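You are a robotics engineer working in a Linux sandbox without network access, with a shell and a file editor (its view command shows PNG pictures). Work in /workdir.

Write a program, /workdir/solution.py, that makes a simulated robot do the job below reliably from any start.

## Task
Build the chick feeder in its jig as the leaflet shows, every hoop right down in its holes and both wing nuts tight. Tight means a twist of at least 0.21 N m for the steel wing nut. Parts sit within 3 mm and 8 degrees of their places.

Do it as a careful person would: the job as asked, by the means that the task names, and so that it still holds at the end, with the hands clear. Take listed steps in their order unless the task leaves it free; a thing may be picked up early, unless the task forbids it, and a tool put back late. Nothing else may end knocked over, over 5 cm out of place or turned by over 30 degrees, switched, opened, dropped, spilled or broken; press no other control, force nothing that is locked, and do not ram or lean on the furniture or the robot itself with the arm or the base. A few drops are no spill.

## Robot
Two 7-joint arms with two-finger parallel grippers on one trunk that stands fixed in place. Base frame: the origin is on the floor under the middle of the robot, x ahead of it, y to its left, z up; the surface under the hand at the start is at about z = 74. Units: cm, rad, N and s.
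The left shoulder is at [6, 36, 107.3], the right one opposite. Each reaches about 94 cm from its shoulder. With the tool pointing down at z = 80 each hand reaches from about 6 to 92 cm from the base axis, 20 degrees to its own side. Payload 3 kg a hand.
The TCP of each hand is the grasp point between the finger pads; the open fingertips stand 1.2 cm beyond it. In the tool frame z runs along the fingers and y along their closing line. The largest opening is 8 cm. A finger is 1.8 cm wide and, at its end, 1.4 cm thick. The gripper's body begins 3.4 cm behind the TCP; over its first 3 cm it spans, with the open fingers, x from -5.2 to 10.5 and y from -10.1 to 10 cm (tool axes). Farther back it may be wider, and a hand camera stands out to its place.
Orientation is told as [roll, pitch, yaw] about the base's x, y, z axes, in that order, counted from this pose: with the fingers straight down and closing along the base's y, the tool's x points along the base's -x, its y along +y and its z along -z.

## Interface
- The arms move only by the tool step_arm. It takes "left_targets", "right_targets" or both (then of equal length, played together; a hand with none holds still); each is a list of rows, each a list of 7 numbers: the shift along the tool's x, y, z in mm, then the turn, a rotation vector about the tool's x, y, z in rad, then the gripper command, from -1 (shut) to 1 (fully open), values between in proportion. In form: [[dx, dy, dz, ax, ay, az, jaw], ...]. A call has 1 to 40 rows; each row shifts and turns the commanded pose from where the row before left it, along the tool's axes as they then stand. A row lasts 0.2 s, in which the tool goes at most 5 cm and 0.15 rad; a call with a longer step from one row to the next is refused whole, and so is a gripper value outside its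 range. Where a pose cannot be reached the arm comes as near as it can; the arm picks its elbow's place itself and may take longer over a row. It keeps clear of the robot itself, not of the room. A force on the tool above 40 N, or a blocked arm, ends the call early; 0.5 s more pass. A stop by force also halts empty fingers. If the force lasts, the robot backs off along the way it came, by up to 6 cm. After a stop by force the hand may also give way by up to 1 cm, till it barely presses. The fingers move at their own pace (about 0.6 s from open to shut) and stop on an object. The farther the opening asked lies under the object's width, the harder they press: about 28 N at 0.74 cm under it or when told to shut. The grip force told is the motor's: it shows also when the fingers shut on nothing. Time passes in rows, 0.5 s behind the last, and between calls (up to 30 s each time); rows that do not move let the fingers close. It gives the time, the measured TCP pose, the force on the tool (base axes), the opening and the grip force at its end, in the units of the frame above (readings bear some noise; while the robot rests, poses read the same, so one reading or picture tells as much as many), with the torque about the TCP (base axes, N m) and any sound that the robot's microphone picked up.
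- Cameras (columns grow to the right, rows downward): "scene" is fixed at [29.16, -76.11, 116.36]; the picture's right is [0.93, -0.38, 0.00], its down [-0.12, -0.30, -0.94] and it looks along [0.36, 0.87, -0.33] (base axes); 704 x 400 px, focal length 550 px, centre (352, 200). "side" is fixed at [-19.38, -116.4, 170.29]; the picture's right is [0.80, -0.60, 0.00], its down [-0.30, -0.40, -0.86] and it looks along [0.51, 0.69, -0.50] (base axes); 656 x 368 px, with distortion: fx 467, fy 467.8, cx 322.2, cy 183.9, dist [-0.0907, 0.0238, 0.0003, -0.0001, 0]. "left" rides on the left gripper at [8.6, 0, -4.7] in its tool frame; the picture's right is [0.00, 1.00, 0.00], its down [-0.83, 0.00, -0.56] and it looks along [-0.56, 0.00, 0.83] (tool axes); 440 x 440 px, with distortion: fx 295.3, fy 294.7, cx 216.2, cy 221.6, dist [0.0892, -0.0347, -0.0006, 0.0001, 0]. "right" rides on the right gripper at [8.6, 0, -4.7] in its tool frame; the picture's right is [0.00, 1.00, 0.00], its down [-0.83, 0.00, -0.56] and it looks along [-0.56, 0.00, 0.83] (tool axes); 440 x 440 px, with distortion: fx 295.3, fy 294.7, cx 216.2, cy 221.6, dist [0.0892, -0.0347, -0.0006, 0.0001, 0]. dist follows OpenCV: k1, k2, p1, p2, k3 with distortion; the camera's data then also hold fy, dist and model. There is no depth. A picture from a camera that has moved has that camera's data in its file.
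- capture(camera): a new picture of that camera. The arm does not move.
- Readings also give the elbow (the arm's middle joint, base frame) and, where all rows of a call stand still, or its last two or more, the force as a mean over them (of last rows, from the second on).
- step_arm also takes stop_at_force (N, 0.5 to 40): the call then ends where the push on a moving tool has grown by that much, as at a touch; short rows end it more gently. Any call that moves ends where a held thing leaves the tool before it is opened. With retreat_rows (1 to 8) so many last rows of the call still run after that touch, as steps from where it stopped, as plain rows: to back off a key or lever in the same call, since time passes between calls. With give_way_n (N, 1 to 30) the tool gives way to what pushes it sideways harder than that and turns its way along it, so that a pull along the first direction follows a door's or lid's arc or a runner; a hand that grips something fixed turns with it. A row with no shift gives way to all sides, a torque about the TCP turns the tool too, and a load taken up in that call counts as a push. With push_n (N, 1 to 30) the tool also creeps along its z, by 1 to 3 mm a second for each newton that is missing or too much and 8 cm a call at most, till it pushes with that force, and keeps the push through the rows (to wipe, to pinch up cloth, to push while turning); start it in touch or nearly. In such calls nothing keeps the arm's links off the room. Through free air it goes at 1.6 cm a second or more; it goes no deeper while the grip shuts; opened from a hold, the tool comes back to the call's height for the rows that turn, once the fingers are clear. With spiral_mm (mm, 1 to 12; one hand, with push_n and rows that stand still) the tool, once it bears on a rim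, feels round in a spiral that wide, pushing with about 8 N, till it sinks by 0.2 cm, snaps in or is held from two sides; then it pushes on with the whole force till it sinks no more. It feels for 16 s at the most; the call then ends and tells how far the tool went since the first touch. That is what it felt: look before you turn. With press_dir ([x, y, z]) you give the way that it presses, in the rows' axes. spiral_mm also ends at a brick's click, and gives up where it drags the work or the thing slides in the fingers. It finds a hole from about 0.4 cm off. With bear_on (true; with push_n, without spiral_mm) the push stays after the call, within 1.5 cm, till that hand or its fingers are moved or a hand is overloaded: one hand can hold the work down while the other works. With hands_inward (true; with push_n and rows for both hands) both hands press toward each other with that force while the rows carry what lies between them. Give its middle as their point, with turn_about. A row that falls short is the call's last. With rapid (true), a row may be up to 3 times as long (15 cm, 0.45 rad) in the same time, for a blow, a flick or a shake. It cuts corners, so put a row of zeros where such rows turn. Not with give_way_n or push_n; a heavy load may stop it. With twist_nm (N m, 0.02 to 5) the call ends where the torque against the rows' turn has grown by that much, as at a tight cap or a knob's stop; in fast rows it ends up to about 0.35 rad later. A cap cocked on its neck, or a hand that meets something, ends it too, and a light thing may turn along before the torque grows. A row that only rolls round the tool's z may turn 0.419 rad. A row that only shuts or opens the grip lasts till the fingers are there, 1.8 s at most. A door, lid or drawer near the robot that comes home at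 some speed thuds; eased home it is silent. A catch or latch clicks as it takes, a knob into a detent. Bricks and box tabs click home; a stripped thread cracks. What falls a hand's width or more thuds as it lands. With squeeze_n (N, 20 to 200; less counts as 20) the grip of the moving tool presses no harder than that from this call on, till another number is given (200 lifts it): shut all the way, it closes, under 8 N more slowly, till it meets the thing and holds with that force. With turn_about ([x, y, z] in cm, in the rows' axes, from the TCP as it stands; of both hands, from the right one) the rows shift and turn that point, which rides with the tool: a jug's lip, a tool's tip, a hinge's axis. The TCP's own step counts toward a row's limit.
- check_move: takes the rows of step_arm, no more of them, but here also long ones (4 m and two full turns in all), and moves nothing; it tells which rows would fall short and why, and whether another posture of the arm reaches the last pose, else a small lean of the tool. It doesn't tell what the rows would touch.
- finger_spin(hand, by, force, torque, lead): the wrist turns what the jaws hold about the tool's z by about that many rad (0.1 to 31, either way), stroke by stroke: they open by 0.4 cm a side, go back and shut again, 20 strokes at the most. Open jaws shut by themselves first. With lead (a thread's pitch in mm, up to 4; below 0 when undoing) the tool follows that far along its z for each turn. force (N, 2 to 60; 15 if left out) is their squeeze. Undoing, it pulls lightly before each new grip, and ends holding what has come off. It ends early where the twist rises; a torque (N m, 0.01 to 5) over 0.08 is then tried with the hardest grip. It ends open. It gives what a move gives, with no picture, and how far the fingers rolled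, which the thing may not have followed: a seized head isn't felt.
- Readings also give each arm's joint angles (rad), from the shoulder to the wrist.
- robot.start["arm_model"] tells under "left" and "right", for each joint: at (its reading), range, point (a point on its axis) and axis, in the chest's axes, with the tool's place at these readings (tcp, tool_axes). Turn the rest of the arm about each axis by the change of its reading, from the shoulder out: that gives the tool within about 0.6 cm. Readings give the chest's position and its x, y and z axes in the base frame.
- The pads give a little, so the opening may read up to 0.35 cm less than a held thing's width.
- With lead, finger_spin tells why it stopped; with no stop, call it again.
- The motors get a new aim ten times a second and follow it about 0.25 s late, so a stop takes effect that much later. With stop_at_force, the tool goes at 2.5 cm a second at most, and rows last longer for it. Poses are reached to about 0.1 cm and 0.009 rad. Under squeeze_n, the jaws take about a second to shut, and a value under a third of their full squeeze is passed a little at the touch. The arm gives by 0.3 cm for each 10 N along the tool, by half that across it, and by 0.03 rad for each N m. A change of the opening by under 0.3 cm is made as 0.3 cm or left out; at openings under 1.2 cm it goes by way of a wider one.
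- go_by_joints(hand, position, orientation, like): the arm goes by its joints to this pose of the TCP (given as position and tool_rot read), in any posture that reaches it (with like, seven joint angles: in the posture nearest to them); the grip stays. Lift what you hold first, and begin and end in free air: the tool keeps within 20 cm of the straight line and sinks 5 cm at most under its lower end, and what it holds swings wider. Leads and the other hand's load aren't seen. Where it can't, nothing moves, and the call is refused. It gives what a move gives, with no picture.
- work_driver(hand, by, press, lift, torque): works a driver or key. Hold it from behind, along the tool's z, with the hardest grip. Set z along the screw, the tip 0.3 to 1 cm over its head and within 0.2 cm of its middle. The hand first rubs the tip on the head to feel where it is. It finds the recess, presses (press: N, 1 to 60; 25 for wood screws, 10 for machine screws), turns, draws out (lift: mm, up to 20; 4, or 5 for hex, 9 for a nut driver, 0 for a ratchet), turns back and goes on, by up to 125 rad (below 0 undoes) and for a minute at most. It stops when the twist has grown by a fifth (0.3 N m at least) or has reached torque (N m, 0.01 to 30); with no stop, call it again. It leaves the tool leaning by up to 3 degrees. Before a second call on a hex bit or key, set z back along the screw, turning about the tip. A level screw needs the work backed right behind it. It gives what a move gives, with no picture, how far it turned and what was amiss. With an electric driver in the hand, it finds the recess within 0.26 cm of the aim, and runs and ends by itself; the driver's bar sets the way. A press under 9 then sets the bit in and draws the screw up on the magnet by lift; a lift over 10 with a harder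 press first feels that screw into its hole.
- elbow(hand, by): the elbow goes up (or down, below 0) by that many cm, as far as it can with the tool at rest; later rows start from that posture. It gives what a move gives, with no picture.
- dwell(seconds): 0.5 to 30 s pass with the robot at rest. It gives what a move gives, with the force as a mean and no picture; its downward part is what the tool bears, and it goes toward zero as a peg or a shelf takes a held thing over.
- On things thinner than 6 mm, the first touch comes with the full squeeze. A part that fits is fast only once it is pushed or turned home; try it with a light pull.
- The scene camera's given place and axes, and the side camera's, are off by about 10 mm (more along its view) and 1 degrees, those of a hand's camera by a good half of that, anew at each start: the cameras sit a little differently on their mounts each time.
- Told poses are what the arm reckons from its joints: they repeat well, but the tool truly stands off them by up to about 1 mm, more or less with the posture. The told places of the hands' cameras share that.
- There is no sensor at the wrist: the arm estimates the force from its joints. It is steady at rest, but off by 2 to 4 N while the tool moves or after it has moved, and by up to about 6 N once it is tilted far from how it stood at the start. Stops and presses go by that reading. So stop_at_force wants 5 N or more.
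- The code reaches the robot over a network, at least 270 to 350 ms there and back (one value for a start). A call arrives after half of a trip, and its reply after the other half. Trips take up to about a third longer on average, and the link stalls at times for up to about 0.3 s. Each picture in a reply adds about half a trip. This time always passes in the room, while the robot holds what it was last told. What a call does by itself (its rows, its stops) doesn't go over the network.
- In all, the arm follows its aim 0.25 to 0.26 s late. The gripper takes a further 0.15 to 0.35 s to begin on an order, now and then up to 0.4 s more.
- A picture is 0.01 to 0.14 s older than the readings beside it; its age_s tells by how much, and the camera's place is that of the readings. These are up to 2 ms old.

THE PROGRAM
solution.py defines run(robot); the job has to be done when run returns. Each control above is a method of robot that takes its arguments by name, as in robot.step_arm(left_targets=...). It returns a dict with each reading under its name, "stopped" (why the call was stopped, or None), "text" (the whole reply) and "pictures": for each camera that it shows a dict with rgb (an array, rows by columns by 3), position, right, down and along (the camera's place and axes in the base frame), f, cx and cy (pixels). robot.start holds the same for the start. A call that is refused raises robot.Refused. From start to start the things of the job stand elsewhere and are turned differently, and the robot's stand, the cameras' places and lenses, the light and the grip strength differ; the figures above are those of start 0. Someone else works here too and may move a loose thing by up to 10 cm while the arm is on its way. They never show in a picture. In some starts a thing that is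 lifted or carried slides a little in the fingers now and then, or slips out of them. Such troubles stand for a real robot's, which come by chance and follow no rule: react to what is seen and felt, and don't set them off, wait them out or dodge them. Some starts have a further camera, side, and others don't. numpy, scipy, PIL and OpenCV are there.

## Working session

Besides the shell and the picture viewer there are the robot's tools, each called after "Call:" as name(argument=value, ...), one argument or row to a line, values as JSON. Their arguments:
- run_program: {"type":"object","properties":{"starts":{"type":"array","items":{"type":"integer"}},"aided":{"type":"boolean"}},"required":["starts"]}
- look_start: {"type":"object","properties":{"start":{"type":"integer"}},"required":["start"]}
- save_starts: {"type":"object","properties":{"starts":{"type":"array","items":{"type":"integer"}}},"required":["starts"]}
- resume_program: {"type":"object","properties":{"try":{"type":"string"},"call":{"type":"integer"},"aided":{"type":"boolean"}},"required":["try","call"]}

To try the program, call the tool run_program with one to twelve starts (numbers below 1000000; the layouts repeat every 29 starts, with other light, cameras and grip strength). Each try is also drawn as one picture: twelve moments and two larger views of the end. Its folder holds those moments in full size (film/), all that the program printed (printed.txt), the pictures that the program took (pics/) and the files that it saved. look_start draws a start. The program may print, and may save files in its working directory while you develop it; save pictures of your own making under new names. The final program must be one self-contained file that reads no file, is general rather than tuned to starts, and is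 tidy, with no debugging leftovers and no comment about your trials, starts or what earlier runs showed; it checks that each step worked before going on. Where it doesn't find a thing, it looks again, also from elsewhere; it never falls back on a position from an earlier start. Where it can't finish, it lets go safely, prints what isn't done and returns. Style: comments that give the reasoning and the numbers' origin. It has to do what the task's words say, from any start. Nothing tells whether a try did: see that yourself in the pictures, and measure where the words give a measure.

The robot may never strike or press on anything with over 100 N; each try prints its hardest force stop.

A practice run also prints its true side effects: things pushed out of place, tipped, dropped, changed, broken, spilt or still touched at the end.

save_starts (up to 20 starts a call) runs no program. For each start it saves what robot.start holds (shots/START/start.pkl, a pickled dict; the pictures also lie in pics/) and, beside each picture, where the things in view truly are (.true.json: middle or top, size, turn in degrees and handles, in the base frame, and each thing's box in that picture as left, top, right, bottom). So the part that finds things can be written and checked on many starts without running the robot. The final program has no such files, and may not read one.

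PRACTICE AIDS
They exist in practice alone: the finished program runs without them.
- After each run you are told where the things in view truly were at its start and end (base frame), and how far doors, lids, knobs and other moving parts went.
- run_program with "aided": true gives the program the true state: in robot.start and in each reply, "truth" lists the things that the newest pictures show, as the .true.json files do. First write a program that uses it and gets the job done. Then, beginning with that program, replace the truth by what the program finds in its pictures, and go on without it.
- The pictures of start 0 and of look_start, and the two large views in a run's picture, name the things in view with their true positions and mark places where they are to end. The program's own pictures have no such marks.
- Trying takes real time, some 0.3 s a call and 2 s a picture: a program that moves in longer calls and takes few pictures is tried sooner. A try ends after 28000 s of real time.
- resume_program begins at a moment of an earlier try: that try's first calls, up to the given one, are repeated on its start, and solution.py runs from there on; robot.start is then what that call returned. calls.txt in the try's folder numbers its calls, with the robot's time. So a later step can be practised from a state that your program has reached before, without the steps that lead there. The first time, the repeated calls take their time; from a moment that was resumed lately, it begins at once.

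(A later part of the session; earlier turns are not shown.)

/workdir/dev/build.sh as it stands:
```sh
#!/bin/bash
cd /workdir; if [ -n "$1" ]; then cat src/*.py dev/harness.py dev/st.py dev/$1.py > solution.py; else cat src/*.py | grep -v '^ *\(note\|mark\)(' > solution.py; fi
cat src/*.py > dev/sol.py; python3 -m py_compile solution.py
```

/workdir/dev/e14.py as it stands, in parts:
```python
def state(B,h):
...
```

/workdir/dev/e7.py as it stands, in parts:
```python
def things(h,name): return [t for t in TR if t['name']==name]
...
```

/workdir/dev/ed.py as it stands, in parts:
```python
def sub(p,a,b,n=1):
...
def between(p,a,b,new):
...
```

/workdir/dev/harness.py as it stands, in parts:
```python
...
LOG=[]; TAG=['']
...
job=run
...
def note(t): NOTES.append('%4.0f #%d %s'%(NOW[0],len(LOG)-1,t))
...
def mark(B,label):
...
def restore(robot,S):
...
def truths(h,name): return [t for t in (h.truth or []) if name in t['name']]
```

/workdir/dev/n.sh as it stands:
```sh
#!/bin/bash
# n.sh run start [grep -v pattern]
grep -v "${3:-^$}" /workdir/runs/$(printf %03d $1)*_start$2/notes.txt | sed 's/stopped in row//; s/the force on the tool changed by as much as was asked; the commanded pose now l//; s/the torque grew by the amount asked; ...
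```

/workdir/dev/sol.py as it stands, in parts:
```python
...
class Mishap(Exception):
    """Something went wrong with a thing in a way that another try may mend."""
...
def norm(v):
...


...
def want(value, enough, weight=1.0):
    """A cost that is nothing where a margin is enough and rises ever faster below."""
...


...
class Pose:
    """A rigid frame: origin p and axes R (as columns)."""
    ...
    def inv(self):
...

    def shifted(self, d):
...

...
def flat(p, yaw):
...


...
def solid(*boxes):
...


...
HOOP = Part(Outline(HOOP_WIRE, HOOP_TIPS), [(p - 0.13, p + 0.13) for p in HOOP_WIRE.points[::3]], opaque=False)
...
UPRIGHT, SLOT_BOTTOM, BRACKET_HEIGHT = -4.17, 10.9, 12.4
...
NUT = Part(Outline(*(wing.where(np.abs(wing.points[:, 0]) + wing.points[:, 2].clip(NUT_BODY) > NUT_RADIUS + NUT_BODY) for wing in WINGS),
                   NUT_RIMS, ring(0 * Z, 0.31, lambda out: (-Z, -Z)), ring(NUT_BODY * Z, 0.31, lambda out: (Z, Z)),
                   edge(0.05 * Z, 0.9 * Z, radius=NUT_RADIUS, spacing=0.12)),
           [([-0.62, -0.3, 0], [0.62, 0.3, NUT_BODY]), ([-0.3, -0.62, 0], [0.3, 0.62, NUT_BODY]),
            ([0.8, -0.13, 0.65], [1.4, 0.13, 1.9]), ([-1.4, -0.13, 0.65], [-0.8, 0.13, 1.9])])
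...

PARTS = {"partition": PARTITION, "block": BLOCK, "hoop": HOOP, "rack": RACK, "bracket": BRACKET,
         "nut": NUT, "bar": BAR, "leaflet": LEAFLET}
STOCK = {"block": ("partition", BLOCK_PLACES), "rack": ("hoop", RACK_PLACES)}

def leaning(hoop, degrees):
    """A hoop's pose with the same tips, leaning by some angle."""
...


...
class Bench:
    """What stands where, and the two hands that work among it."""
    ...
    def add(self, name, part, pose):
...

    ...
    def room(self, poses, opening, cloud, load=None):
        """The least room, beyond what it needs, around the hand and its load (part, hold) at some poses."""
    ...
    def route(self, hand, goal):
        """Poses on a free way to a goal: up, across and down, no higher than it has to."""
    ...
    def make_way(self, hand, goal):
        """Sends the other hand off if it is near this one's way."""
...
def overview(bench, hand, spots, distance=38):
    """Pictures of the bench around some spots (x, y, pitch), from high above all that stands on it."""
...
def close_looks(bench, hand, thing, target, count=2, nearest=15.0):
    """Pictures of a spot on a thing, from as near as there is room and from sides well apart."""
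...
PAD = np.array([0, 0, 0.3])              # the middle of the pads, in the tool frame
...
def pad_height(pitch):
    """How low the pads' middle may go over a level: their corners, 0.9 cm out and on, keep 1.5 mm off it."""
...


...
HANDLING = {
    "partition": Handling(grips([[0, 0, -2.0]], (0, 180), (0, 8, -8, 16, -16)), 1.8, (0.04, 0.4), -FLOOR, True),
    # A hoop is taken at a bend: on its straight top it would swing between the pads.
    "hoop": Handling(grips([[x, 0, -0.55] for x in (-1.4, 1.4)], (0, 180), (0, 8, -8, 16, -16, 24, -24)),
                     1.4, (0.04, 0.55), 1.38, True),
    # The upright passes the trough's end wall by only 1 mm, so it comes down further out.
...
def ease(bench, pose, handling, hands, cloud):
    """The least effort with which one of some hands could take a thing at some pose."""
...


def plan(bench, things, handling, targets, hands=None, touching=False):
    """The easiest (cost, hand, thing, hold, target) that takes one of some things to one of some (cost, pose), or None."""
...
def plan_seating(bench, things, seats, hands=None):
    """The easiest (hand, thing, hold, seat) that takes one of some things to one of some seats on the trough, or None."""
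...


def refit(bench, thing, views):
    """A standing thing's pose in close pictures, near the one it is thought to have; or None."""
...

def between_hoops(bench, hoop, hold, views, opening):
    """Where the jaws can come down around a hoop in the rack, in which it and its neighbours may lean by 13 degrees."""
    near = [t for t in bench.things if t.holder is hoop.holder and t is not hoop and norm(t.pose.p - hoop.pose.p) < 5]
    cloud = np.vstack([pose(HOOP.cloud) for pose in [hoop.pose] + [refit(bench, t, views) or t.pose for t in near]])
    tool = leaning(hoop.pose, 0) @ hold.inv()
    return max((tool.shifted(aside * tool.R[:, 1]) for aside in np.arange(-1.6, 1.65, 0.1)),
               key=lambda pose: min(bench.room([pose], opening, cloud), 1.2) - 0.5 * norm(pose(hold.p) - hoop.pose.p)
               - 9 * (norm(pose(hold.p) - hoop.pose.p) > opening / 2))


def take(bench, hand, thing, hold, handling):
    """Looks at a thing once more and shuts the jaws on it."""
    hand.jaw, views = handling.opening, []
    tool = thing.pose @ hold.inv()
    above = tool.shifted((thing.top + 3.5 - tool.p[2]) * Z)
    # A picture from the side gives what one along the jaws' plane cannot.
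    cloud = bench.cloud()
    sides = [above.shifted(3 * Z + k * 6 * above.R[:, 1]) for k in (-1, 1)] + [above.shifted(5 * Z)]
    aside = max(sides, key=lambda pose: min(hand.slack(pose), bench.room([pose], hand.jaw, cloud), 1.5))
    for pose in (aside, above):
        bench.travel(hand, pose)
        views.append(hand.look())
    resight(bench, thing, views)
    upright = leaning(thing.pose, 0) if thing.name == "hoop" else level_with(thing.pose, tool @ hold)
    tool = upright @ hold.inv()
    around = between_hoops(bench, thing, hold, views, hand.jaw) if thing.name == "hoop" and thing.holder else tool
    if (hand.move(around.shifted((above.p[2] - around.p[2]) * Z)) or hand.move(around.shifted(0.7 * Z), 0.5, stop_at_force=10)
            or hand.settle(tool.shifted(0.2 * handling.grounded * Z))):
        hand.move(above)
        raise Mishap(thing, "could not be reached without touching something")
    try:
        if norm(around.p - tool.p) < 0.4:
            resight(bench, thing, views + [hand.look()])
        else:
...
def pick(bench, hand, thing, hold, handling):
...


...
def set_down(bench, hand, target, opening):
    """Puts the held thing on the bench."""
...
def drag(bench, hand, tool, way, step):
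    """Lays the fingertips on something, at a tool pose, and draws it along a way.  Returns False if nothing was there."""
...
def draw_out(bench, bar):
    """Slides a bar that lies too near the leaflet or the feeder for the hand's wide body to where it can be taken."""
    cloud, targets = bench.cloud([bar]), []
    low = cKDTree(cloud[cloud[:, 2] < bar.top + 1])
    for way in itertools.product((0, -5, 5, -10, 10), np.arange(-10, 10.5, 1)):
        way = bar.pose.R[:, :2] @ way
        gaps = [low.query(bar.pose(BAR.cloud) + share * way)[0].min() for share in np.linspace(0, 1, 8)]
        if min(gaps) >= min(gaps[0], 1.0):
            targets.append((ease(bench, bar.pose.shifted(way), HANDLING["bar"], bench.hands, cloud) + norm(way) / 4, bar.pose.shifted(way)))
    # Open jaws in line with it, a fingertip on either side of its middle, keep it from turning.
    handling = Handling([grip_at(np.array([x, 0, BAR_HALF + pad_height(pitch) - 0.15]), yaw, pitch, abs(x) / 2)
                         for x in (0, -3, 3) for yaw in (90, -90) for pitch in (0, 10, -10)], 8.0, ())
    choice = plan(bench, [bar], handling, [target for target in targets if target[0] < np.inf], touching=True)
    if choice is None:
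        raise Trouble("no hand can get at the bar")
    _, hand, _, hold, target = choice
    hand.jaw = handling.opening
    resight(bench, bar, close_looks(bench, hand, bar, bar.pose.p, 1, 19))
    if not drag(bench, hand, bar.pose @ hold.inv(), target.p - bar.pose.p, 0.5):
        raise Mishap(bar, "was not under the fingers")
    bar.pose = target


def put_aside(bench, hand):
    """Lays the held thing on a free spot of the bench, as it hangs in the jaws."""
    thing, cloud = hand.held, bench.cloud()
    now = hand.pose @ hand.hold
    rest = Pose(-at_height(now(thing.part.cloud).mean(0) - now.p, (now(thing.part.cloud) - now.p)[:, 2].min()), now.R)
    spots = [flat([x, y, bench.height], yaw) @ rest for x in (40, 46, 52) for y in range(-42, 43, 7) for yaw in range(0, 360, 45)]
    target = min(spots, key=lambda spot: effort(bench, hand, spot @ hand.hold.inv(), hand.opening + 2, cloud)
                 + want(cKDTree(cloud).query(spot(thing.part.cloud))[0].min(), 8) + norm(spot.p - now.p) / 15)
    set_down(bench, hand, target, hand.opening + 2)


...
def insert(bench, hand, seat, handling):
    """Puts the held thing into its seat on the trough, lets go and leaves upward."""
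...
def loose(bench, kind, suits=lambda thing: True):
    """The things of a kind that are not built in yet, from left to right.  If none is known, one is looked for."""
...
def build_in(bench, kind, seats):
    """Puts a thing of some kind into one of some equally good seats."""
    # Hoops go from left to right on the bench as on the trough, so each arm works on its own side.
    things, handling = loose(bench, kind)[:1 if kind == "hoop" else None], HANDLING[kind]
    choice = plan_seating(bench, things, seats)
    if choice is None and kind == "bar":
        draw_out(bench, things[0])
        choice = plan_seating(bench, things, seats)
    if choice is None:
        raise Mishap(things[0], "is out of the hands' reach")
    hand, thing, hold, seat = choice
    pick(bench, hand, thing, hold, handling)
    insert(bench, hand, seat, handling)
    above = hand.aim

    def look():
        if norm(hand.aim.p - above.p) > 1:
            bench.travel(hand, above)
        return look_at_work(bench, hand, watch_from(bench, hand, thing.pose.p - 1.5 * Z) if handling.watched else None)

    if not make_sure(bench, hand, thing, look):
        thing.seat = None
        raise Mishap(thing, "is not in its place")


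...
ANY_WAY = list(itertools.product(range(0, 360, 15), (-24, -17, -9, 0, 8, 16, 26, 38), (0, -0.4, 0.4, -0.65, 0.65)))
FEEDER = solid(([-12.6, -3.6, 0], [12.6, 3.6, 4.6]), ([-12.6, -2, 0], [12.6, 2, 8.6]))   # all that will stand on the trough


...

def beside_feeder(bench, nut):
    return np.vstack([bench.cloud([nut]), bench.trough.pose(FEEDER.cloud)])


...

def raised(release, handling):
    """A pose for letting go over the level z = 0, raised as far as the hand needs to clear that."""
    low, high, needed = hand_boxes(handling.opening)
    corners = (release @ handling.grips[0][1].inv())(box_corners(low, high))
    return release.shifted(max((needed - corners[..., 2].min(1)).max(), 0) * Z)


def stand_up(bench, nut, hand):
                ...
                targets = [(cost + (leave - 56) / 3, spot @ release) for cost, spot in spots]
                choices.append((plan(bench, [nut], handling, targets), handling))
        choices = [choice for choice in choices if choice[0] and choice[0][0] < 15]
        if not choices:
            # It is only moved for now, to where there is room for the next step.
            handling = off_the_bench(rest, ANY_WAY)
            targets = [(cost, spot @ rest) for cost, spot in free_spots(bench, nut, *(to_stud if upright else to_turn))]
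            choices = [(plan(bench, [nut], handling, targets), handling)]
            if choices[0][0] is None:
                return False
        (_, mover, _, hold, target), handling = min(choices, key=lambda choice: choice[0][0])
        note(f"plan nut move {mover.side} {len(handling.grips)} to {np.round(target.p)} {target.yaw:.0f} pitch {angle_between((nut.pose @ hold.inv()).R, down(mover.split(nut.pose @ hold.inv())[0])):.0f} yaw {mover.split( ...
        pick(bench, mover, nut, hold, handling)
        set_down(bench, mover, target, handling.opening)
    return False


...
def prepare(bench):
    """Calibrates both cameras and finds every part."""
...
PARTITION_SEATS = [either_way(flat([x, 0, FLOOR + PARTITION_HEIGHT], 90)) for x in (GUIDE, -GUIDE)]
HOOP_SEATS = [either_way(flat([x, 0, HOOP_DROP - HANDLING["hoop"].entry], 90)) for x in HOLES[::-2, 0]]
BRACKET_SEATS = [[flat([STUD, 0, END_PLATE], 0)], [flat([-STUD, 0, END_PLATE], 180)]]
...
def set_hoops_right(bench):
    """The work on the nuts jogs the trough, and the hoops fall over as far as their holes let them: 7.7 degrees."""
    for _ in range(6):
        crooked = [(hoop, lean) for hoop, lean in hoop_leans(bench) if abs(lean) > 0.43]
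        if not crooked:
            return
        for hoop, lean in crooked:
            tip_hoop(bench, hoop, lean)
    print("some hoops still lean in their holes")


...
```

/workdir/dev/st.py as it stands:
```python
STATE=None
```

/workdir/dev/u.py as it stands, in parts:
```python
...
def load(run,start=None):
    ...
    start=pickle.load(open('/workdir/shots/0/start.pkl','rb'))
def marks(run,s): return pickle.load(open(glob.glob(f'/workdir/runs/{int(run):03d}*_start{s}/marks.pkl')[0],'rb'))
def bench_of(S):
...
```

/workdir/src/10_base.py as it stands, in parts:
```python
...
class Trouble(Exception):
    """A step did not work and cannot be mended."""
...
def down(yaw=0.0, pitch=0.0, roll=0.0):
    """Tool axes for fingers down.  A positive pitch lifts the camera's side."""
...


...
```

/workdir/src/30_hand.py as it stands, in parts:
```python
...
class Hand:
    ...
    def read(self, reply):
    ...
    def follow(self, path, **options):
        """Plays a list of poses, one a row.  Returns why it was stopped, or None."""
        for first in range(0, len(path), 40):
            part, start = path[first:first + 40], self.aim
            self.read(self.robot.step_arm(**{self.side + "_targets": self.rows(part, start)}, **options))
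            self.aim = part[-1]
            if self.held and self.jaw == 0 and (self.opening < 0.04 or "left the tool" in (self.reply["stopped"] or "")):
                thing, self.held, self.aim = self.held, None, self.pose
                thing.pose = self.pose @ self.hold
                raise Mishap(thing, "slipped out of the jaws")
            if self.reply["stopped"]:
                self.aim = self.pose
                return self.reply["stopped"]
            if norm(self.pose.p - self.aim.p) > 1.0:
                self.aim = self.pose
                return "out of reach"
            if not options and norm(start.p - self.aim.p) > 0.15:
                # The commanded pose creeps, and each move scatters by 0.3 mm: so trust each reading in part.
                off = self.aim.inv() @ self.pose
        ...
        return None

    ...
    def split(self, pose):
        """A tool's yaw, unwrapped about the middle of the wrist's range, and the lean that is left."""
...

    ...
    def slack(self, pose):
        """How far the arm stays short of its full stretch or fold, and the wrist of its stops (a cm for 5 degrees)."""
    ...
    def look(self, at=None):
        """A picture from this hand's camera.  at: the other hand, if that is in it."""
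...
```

```bash
cd /workdir && python3 - <<'E'
import sys; sys.path.insert(0,'dev')
from ed import *
sub('90_run.py','abs(lean) > 0.43','abs(lean) > 0.45')
between('60_handle.py','def between_hoops(','def take(','''def between_hoops(bench, hand, hoop, hold, views):
    """Where the jaws can come down around a hoop in the rack, in which it and its neighbour may lean by 13 degrees."""
    near = [refit(bench, t, views) or t.pose for t in bench.things
            if t.holder is hoop.holder and t is not hoop and norm(t.pose.p - hoop.pose.p) < 5]
    cloud = np.vstack([pose(HOOP.cloud) for pose in [hoop.pose] + near])
    upright = leaning(hoop.pose, 0)
    tool = upright @ hold.inv()
    off = lambda pose: norm(pose(hold.p) - hoop.pose.p)
    around = max((pose for pose in (tool.shifted(aside * tool.R[:, 1]) for aside in np.arange(-1.6, 1.65, 0.1)) if off(pose) < 0.6),
                 key=lambda pose: min(bench.room([pose], hand.jaw, cloud), 1.2) - 0.5 * off(pose), default=tool)
    if near and bench.room([around], hand.jaw, cloud) < 0:
        # Two that lean together leave no gap for a finger, so the edge of a fingertip tips this one the other way.
        away = tool.R[:, 1] * np.sign((upright.p - leaning(near[0], 0).p) @ tool.R[:, 1])
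        pads = hoop.pose.p + 0.9 * away + pad_height(np.degrees(np.arccos(-tool.R[2, 2]))) * Z
        hand.jaw = 0.0
        drag(bench, hand, Pose(pads - tool.R @ PAD, tool.R), away * (0.6 + (upright.p - hoop.pose.p) @ away), 0.2)
        raise Mishap(hoop, "leaned against its neighbour")
    return around


''')
sub('60_handle.py','between_hoops(bench, thing, hold, views, hand.jaw)','between_hoops(bench, hand, thing, hold, views)')
# free spots, general
between('70_nuts.py','def beside_feeder(','def raised(','')
sub('70_nuts.py','''FEEDER = solid(([-12.6, -3.6, 0], [12.6, 3.6, 4.6]), ([-12.6, -2, 0], [12.6, 2, 8.6]))   # all that will stand on the trough
''','')
sub('35_parts.py','''

PARTS = {''','''FEEDER = solid(([-12.6, -3.6, 0], [12.6, 3.6, 4.6]), ([-12.6, -2, 0], [12.6, 2, 8.6]))   # all that will stand on it

PARTS = {''')
sub('60_handle.py','''def put_aside(''','''def beside_feeder(bench, thing):
    return np.vstack([bench.cloud([thing]), bench.trough.pose(FEEDER.cloud)])


def free_spots(bench, thing, rest, handling, hands, otherwise=np.inf):
    """Pairs (cost, flat pose) on the near half of the bench where one of some hands could take a resting thing.

    otherwise: the cost of a spot where they could not.
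    """
    cloud, spots = beside_feeder(bench, thing), []
    size = norm(rest(thing.part.cloud)[:, :2]).max()
    for x, y in itertools.product((40, 45, 50, 58), range(-42, 43, 7)):
        space = norm(cloud[:, :2] - [x, y]).min() - size
        for yaw in range(0, 360, 45) if space > 3.3 else ():
            spot = flat([x, y, bench.height], yaw)
            cost = min(ease(bench, spot @ rest, handling, hands, cloud), otherwise)
            spots.append((cost + want(space, 11.3, 0.03) + norm(spot.p - thing.pose.p) / 15, spot))
    return sorted((spot for spot in spots if spot[0] < np.inf), key=lambda spot: spot[0])


def make_room(bench, thing):
    """Moves the nearest loose bracket away from a thing: so tall, it bars the hand's wide body.  False if there is none."""
    gap = lambda pose: norm((pose(UPRIGHT * X) - thing.middle)[:2])
    handling, rest = HANDLING["bracket"], Pose(1.22 * X)
    for bracket in sorted((t for t in bench.things if t.name == "bracket" and t.seat is None and t is not thing), key=lambda t: gap(t.pose)):
        if gap(bracket.pose) < 17:
            targets = [(cost, spot @ rest) for cost, spot in free_spots(bench, bracket, rest, handling, bench.hands) if gap(spot @ rest) > 20]
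            choice = plan(bench, [bracket], handling, targets)
            if choice:
                note(f"make room {bracket.pose.p} -> {choice[4].p}")
                pick(bench, choice[1], bracket, choice[3], handling)
                set_down(bench, choice[1], choice[4], handling.opening)
                return True
    return False


def put_aside(''')
sub('60_handle.py','''    if choice is None and kind == "bar":
        draw_out(bench, things[0])
        choice = plan_seating(bench, things, seats)
''','''    if choice is None and (kind == "bar" and draw_out(bench, things[0]) or make_room(bench, things[0])):
        choice = plan_seating(bench, things, seats)
''')
sub('60_handle.py','''    bar.pose = target

''','''    bar.pose = target
    return True

''')
sub('70_nuts.py','''            if choices[0][0] is None:
                return False
''','''            if choices[0][0] is None:
                if make_room(bench, nut):
                    continue
                return False
''')
E
dev/build.sh e19; cd dev; python3 state.py 31 118;  python3 state.py 31 119; python3 state.py 30 109; python3 state.py 31 113; cat > t7.py <<'E'
from u import *
import sol,time
M=marks(31,119); B=bench_of([m for m in M if m['label']=='mishap'][0])
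h=[t for t in B.things if t.name=='hoop' and t.seat is None][0]
sol.pick=lambda b,h,t,hold,hl:print('pick',h.side); sol.set_down=lambda b,h,t,o:(print('set',t.p,t.yaw),setattr(min((x for x in B.things if x.name=='bracket'),key=lambda x:abs(x.pose.p[0]-75)),'pose',t))
t=time.time(); print(make_room(B,h),time.time()-t); plan_seating(B,[h],HOOP_SEATS[7])
E
python3 t7.py
```

```text
0:step@None | 1:step@54 | 2:step@54 | 3:step@100 | 4:step@124 | 5:step@154 | 6:step@182 | 7:step@211 | 8:step@241 | 9:step@269 | 10:step@297 | 11:step@325 | 12:step@354 | 13:mishap@367 | 14:step@370 | 15:mishap@382 | 16:step@385 | 17:mishap@393 | 18:step@396 | 19:mishap@408 | 20:step@411 | 21:mishap@419 | 22:step@422 | 23:mishap@430 | 24:step@433 | 25:mishap@441 | 26:step@444 | 27:mishap@455
0:step@None | 1:step@54 | 2:step@54 | 3:step@100 | 4:step@125 | 5:step@157 | 6:step@181 | 7:step@210 | 8:step@238 | 9:step@266 | 10:step@294 | 11:step@322 | 12:step@350 | 13:step@378 | 14:mishap@378 | 15:step@384 | 16:mishap@384 | 17:step@388 | 18:mishap@388 | 19:step@392 | 20:mishap@392 | 21:step@396 | 22:mishap@396 | 23:step@400 | 24:mishap@400 | 25:step@404 | 26:mishap@404 | 27:step@408 | 28:mishap@408
0:step@None | 1:step@54 | 2:step@54 | 3:step@100 | 4:step@126 | 5:step@151 | 6:step@178 | 7:step@206 | 8:step@235 | 9:step@264 | 10:step@292 | 11:step@320 | 12:step@351 | 13:step@379 | 14:step@409 | 15:step@434 | 16:step@457 | 17:screw@488 | 18:tighten@585 | 19:step@625 | 20:screw@657 | 21:tighten@753 | 22:step@842 | 23:step@906
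0:step@None | 1:step@54 | 2:step@54 | 3:step@81 | 4:step@106 | 5:step@131 | 6:step@158 | 7:step@186 | 8:step@215 | 9:step@244 | 10:step@272 | 11:step@302 | 12:step@332 | 13:step@360 | 14:step@388 | 15:step@412 | 16:step@434
make room [ 75.064 -10.441  73.985] -> [ 40.    -43.22   73.985]
pick right
set [ 40.    -43.22   73.985] -90.00000000000001
True 5.304183483123779
plan hoop ('right', np.float64(3.6), array([76.2,  2.3, 80.2]))
```

```bash
cd /workdir && cat > dev/state.py <<'E'
"""state.py run start: lists marks.  state.py run:start:mark[:nsteps] ...: writes dev/st.py"""
import sys,pickle,glob,re
def get(run,s):
    d=glob.glob(f'/workdir/runs/{int(run):03d}*_start{s}')[0]
    M=pickle.load(open(d+'/marks.pkl','rb')); calls=[]
    for l in open(d+'/calls.txt'):
        m=re.match(r'\s*(\d+)\D+?([\d.]+)',l)
        if m: calls.append((int(m[1]),float(m[2])))
    return d,M,lambda t:max([n for n,u in calls if u<=t+0.051],default=None)
if ':' not in sys.argv[1]:
    d,M,callno=get(*sys.argv[1:3]); print(' | '.join(f"{i}:{m['label']}@{callno(m['t'])}" for i,m in enumerate(M)))
else:
    out=[]
    for a in sys.argv[1:]:
        a=a.split(':'); d,M,callno=get(*a[:2]); m=M[int(a[2])]; m['n']=int(a[3]) if len(a)>3 else 99; out.append(m); print(d.split('/')[-1],m['label'],'call',callno(m['t']),m['t'])
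    open('/workdir/dev/st.py','w').write('STATES='+repr(out).replace('np.float64','float')+'\n')
E
cat > dev/e20.py <<'E'
# the real job, from the start or from a restored state
BB=[None]; DEPTH=[0]; SKIP=[0,99]
_persist=persist
def dev_persist(B,step):
    BB[0]=B
    if DEPTH[0]==0:
        SKIP[0]-=1
        if SKIP[0]>=0: return
        SKIP[1]-=1
        if SKIP[1]<0: raise Trouble('enough')
    DEPTH[0]+=1
    try: return _persist(B,step)
    finally: DEPTH[0]-=1
_find_again=find_again
def dev_find_again(B,t):
    mark(B,'mishap:%d'%(B.things.index(t) if t in B.things else -1)); print('  at',np.round(t.pose.p,1),'t',NOW[0]); return _find_again(B,t)
def main(robot):
    global persist,Bench,find_again
    persist=dev_persist; find_again=dev_find_again
    if robot.start['time_s']>1:
        S=min(STATES,key=lambda S:abs(S['t']-robot.start['time_s'])); B=restore(robot,S); Bench=lambda r:B
        n=sum(t.seat is not None for t in B.things)-1
        SKIP[0]=(2+n if n or all(t.part is NUT for t in B.things if t.name=='nut') else 1); SKIP[1]=S['n']
        if n==14 and S['n']==1: SKIP[0]+=1
        if S['label'].startswith('mishap:'):
            try: _find_again(B,B.things[int(S['label'][7:])])
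            except Trouble as e: print(e); return
    job(robot)
    B=BB[0]
    B.left.look(); print([t['tilt'] for t in truths(B.left,'hoop')], NOW[0])
E
python3 dev/state.py 31:118:12:2 31:119:13:2 30:109:23:1 && dev/build.sh e20
```

```text
031_start118 step call 354 627.2
031_start119 step call 378 677.0
030_start109 step call 906 1787.5
```

Call:
resume_program(
  try="031_start118",
  call=354,
  aided=true,
)

```text
start 118: the program ran to its end; ended at 741 s after 70 calls; force stops 0; side effects: none; picture: runs/032_start118/film.png
truly, at the start (base frame, cm): trough partition middle [58.3, 29.9, 77.2], turned -89.0 degrees; trough partition middle [58.3, 25.9, 77.2], turned -89.0 degrees; wire hoop middle [73.5, 24.0, 77.5], turned -95.0 degrees; wire hoop middle [73.3, 20.7, 77.5], turned -95.0 degrees; wire hoop middle [73.0, 17.5, 77.5], turned -95.0 degrees; wire hoop middle [72.7, 14.3, 77.5], turned -95.0 degrees; wire hoop middle [72.5, 11.1, 77.5], turned -95.0 degrees; wire hoop middle [72.2, 8.0, 77.5], turned -95.0 degrees; wire hoop middle [72.0, 4.7, 77.5], turned -95.0 degrees; wire hoop middle [71.7, 1.6, 77.5], turned -95.0 degrees; fork bracket middle [38.2, -25.6, 80.2], turned 153.0 degrees; fork bracket middle [44.3, -12.5, 80.2], turned 135.0 degrees; red spinner bar middle [77.6, -15.9, 74.8], turned 89.0 degrees; steel wing nut middle [68.3, -7.5, 74.7], turned -33.0 degrees; steel wing nut middle [71.9, -15.5, 75.0], turned -129.0 degrees; feeder trough middle [59.0, -2.0, 77.3], turned -90.0 degrees
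truly, at the end (base frame, cm): trough partition middle [59.1, 3.5, 78.1], turned -90.0 degrees; trough partition middle [59.1, -7.6, 78.1], turned -90.0 degrees; wire hoop middle [59.1, 8.0, 80.9], turned -90.0 degrees; wire hoop middle [59.1, 5.1, 80.9], turned -90.0 degrees; wire hoop middle [59.1, 2.4, 80.9], turned -90.0 degrees; wire hoop middle [59.1, -0.5, 80.9], turned -90.0 degrees; wire hoop middle [59.1, -3.3, 80.9], turned -90.0 degrees; wire hoop middle [59.1, -6.1, 80.9], turned -90.0 degrees; wire hoop middle [59.1, -8.9, 80.9], turned -90.0 degrees; wire hoop middle [59.0, -11.7, 80.9], turned -90.0 degrees; fork bracket middle [38.2, -25.6, 80.2], turned 153.0 degrees; fork bracket middle [44.3, -12.5, 80.2], turned 135.0 degrees; red spinner bar middle [77.6, -15.9, 74.8], turned 89.0 degrees; steel wing nut middle [44.4, 0.6, 75.0], turned 63.0 degrees; steel wing nut middle [58.0, -35.0, 75.0], turned 45.0 degrees; partition block middle [58.3, 28.0, 75.0], turned -89.0 degrees
the hoop leaned against its neighbour: looking again
  at [71.8  3.7 80.1] t 646.7
enough.  Not done: bracket 1, bracket 2, left wing nut, right wing nut, setting the hoops upright, spinner bar
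[3, 3, 3, 2, 3, 3, 2, 2] 740.2
```

Call:
resume_program(
  try="031_start119",
  call=378,
  aided=true,
)

```text
start 119: the program ran to its end; ended at 837 s after 74 calls; force stops 0; side effects: none; picture: runs/033_start119/film.png
truly, at the start (base frame, cm): trough partition middle [64.1, 24.0, 77.2], turned -113.0 degrees; trough partition middle [62.5, 20.3, 77.2], turned -113.0 degrees; wire hoop middle [80.1, 24.4, 77.5], turned -100.0 degrees; wire hoop middle [79.5, 21.1, 77.5], turned -100.0 degrees; wire hoop middle [79.0, 18.0, 77.5], turned -100.0 degrees; wire hoop middle [78.4, 14.8, 77.5], turned -100.0 degrees; wire hoop middle [77.8, 11.7, 77.5], turned -100.0 degrees; wire hoop middle [77.3, 8.6, 77.5], turned -100.0 degrees; wire hoop middle [76.7, 5.4, 77.5], turned -100.0 degrees; wire hoop middle [76.1, 2.3, 77.5], turned -100.0 degrees; fork bracket middle [74.8, -9.2, 80.2], turned -75.0 degrees; fork bracket middle [46.8, -8.6, 80.2], turned -168.0 degrees; red spinner bar middle [64.8, -33.0, 74.8], turned -4.0 degrees; steel wing nut middle [71.9, -19.2, 74.7], turned 57.0 degrees; steel wing nut middle [81.8, -26.7, 74.7], turned -88.0 degrees; feeder trough middle [64.0, -7.0, 77.3], turned -90.0 degrees
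truly, at the end (base frame, cm): trough partition middle [64.0, -12.6, 78.1], turned -90.0 degrees; trough partition middle [64.0, -1.4, 78.1], turned -90.0 degrees; wire hoop middle [64.1, 3.0, 80.9], turned -90.0 degrees; wire hoop middle [64.0, 0.2, 80.9], turned -90.0 degrees; wire hoop middle [63.9, -2.6, 80.9], turned -90.0 degrees; wire hoop middle [64.0, -5.5, 80.9], turned -90.0 degrees; wire hoop middle [64.0, -8.3, 80.9], turned -90.0 degrees; wire hoop middle [63.9, -11.1, 80.9], turned -90.0 degrees; wire hoop middle [64.0, -13.9, 80.9], turned -90.0 degrees; wire hoop middle [64.0, -16.7, 80.9], turned 90.0 degrees; fork bracket middle [40.1, -41.9, 80.2], turned -90.0 degrees; fork bracket middle [64.0, 8.4, 81.7], turned 90.0 degrees; red spinner bar middle [64.8, -33.0, 74.8], turned -4.0 degrees; steel wing nut middle [44.9, 0.9, 75.0], turned -20.0 degrees; steel wing nut middle [40.6, -21.6, 75.0], turned -136.0 degrees; partition block middle [63.3, 22.2, 75.0], turned -112.0 degrees
enough.  Not done: bracket 2, left wing nut, right wing nut, setting the hoops upright, spinner bar
[3, 3, 3, 2, 2, 2, 2, 2] 836.2
```

Call:
resume_program(
  try="030_start109",
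  call=906,
  aided=true,
)

```text
start 109: the program ran to its end; ended at 1856 s after 34 calls; force stops 0; side effects: none; picture: runs/034_start109/film.png
truly, at the start (base frame, cm): trough partition middle [47.7, 16.4, 77.2], turned -66.0 degrees; trough partition middle [49.3, 12.7, 77.2], turned -66.0 degrees; wire hoop middle [77.3, 14.8, 77.5], turned -107.0 degrees; wire hoop middle [76.3, 11.6, 77.5], turned -107.0 degrees; wire hoop middle [75.4, 8.6, 77.5], turned -107.0 degrees; wire hoop middle [74.5, 5.5, 77.5], turned -107.0 degrees; wire hoop middle [73.5, 2.4, 77.5], turned -107.0 degrees; wire hoop middle [72.6, -0.5, 77.5], turned -107.0 degrees; wire hoop middle [71.7, -3.7, 77.5], turned -107.0 degrees; wire hoop middle [70.8, -6.6, 77.5], turned -107.0 degrees; fork bracket middle [49.2, -31.6, 80.2], turned -72.0 degrees; fork bracket middle [62.8, -39.2, 80.2], turned 106.0 degrees; red spinner bar middle [81.2, -28.9, 74.8], turned 93.0 degrees; steel wing nut middle [68.1, -22.6, 74.7], turned -123.0 degrees; steel wing nut middle [75.1, -27.3, 74.7], turned -20.0 degrees; feeder trough middle [59.0, -12.0, 77.3], turned -90.0 degrees
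truly, at the end (base frame, cm): trough partition middle [59.0, -6.3, 78.1], turned -90.0 degrees; trough partition middle [59.1, -17.5, 78.1], turned -90.0 degrees; wire hoop middle [59.0, -2.3, 80.9], turned -90.0 degrees; wire hoop middle [59.0, -5.1, 80.9], turned -90.0 degrees; wire hoop middle [59.0, -7.9, 80.9], turned -90.0 degrees; wire hoop middle [59.1, -10.7, 80.9], turned -90.0 degrees; wire hoop middle [59.0, -13.5, 80.9], turned -90.0 degrees; wire hoop middle [59.1, -16.3, 80.9], turned -90.0 degrees; wire hoop middle [59.1, -19.1, 80.9], turned -90.0 degrees; wire hoop middle [59.1, -21.9, 80.9], turned -90.0 degrees; fork bracket middle [59.1, -27.2, 81.7], turned -90.0 degrees; fork bracket middle [59.2, 3.3, 81.7], turned 92.0 degrees; red spinner bar middle [59.2, -12.0, 86.5], turned 90.0 degrees; steel wing nut middle [59.1, 4.7, 76.7], turned -58.0 degrees; steel wing nut middle [59.1, -28.5, 76.7], turned 119.0 degrees; partition block middle [48.5, 14.7, 75.0], turned -66.0 degrees
the bar was not under the fingers: looking again
  at [ 81.2 -29.   74.9] t 1810.5
the chick feeder is built
[2, 2, 2, 3, 3, 2, 3, 3] 1855.8
```

```bash
cd /workdir && dev/n.sh 34 109 'trough '; dev/n.sh 32 118 'trough ' | head -22
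```

```text
1788 #-1 plan bar None
1802 #0 refit bar 1.00 250 moved [-0.08 -0.05 -0.03] 0.1
1809 #0 drag right [ 81.2 -29.   76.9] [-4.91 -0.25  0.03] touch False [ 0.004  0.018 -0.392] [ 0.4  0.6 -1.1]
1809 #0     drawn [ 0.004  0.018 -0.392] [ 0.4  0.6 -1.1]
1810 #0 MISHAP the bar was not under the fingers
1815 #2 plan bar ('right', np.float64(3.5), array([ 71.6, -28.8,  74.9]))
1822 #4 refit bar 0.99 102 moved [-0.03 -0.04 -0.03] 0.0
1828 #5 refit bar 0.82 64 moved [ 0.   -0.01 -0.08] 0.0
1830 #5 grip 1.66
1836 #6 hold bar 0.91 [-0.01 -0.02 -0.01] [ 0.  -0.6 -0.1]
1838 #7 hold bar 0.93 [ 0.01 -0.01  0.1 ] [ 0.1 -0.4  0. ]
1843 #7 probe [0. 0. 0.] False 0.40 F [ 0.9  0.2 -1. ]
1847 #7 home False -0.09 F [0.  0.3 0.9]
1852 #8 inspect bar 1.00 [ 0.   -0.05 -0.23] [ 0.4 -1.1  0. ] [([59.2, -12.0, 86.5], 90.0, 0)]
 627 #-1 plan hoop ('left', np.float64(1.9), array([72.1,  4.8, 80.2]))
 634 #1 refit hoop 0.88 54 moved [-0.22 -1.1  -0.11] 13.5
 634 #1 refit hoop 0.95 43 moved [-0.01  1.06 -0.12] 12.5
 642 #1 STOP  13 (left hand):  [71.95  4.59 81.44] F[0.  0.3 2.1]
 642 #1 drag left [71.9  4.6 81.5] [0.15 1.9  0.  ] touch True [ 0.043 -0.034 -0.026] [0.  0.3 2.1]
 645 #1     drawn [0.233 1.896 0.044] [-1.3 -0.7  5.6]
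 647 #1 MISHAP the hoop leaned against its neighbour
 651 #3 plan hoop ('left', np.float64(1.9), array([72.1,  4.9, 80.2]))
 657 #5 refit hoop 0.82 56 moved [-0.09  1.06 -0.09] 12.6
 657 #5 refit hoop 0.95 43 moved [-0.06  1.08 -0.11] 12.3
 664 #5 grip 0.26
 673 #7 hold hoop 0.89 [ 0.06 -0.01  0.04] [-0.3  1.  -0.1]
 676 #9 hold hoop 0.90 [-0.08  0.01 -0.03] [ 0.3 -1.   0.2]
 681 #9 probe [0. 0. 0.] False 0.51 F [ 0.1 -0.2  1. ]
 684 #9 STOP  8 (left hand): i [60.37 -8.94 83.45] F[-0.6 -0.5  2.2]
 684 #9 home True 0.12 F [-0.6 -0.5  2.2]
 691 #11 inspect hoop 0.86 [ 0.06 -0.23  0.02] [ 2.9 -0.4 -0.3] [([59.1, -8.9, 80.9], -90.0, 2)]
 691 #11 plan hoop ('left', np.float64(1.9), array([71.8,  1.7, 80.2]))
 699 #13 refit hoop 0.84 56 moved [-0.05  1.05 -0.09] 12.6
 706 #13 grip 0.26
 714 #15 hold hoop 0.91 [-0.02 -0.02  0.04] [-0.6 -0.1 -0.2]
 717 #17 hold hoop 0.90 [-0.08  0.01 -0.03] [ 0.4 -1.6  0.2]
```

```bash
cd /workdir && python3 - <<'E'
import pickle
L=pickle.load(open('runs/031_start114/log.pkl','rb'))
for t in L[-1]['truth']+L[-2]['truth']:
    if 'bracket' in t['name']: print(t)
E
cat > dev/e21.py <<'E'
# drop partitions and brackets at random points of their carry
def main(robot):
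    B=Bench(robot); prepare(B); mark(B,'ready')
    rng=np.random.default_rng(int(abs(B.left.pose.p[0]*1000+B.left.mount[0]*1e5)))
    for kind,seats in (('partition',PARTITION_SEATS[0]),('partition',PARTITION_SEATS[1]),('bracket',BRACKET_SEATS[0]),('bracket',BRACKET_SEATS[1])):
      try:
        hl=HANDLING[kind]; ch=plan_seating(B,loose(B,kind),seats)
        if not ch: continue
        h,t,hold,seat=ch
        pick(B,h,t,hold,hl)
        goal=h.trough @ seat.shifted((hl.entry + 0.4) * Z + seat.R @ hl.lead) @ h.hold.inv()
        B.make_way(h,goal); path=B.route(h,goal); path+=path[-1:]*3
        k=int(rng.integers(0,len(path)-3))
        if k>36: h.follow(path[:k-10]); path=path[k-10:]; k=10
        rows=h.rows(path[:k+4],h.aim)
        for r in rows[k:]: r[6]=-0.6
        h.read(robot.step_arm(**{h.side+'_targets':rows})); h.aim=h.pose; h.jaw=1.6; h.held=None
        at=path[min(k+2,len(path)-1)]@h.hold
        t.pose=h.pose@h.hold; t.holder=None; mark(B,'mishap:%d'%B.things.index(t))
        B.things.remove(t); x,y=t.pose.p[:2]; TAG[0]='drop'
        h2=B.left if y>0 else B.right
        overview(B,h2,[(min(x,78),y-7,26),(min(x,78),y+7,10)],34); 
        T=[q for l in LOG[-2:] for q in l['truth'] if kind in q['name'] and 'block' not in q['name'] and all(norm(np.array(q['centre'])-u.middle)>3.3 for u in B.things if u.name in (kind,'lost '+kind))]
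        if not T: print(kind,'lost'); continue
        q=T[0]; c=np.array(q['centre'])
        print(kind[:4],'%d/%d'%(k,len(path)),np.round(at.p-B.trough.pose.p),'->',np.round(c-[*B.trough.pose.p[:2],74],1),q['yaw'],q['tilt'])
        hh=max(c[2]-74,0.3)
        u=B.add('lost '+kind,BLOB if kind=='partition' else BLOB2,Pose(c)); TAG[0]='close'
        hand=max(B.hands, key=lambda hand: min(hand.slack(Pose(c + 8 * Z, down())), 8) - norm(hand.aim.p - c) / 8)
        close_looks(B,hand,u,c,3,19 if kind=='partition' else 24); TAG[0]=''
      except (Mishap,Trouble) as e: print(e); TAG[0]=''
    TAG[0]='survey2'
    for h in B.hands: overview(B,h,[(x,y*h.sign,p) for x,y,p in ((48, 8, 22), (48, 33, 22), (74, 30, 26), (74, 6, 28), (76, 4, 4))])
    mark(B,'end')
BLOB=solid(([-2,-2,-.1],[2,2,.1])); BLOB2=solid(([-3,-3,-2],[3,3,3]))
E
dev/build.sh e21
```

```text
{'name': 'fork bracket', 'centre': [72.8, -43.1, 80.2], 'size': [6.1, 4.0, 12.4], 'yaw': 63.0, 'tilt': 0, 'foot_top_z': [74.0, 86.4]}
{'name': 'fork bracket', 'centre': [46.3, -38.3, 77.0], 'size': [6.1, 4.0, 12.4], 'yaw': 7.0, 'tilt': 90, 'foot_top_z': [74.0, 80.0]}
{'name': 'fork bracket', 'centre': [72.8, -43.1, 80.2], 'size': [6.1, 4.0, 12.4], 'yaw': 63.0, 'tilt': 0, 'foot_top_z': [74.0, 86.4]}
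{'name': 'fork bracket', 'centre': [46.3, -38.3, 77.0], 'size': [6.1, 4.0, 12.4], 'yaw': 7.0, 'tilt': 90, 'foot_top_z': [74.0, 80.0]}
```

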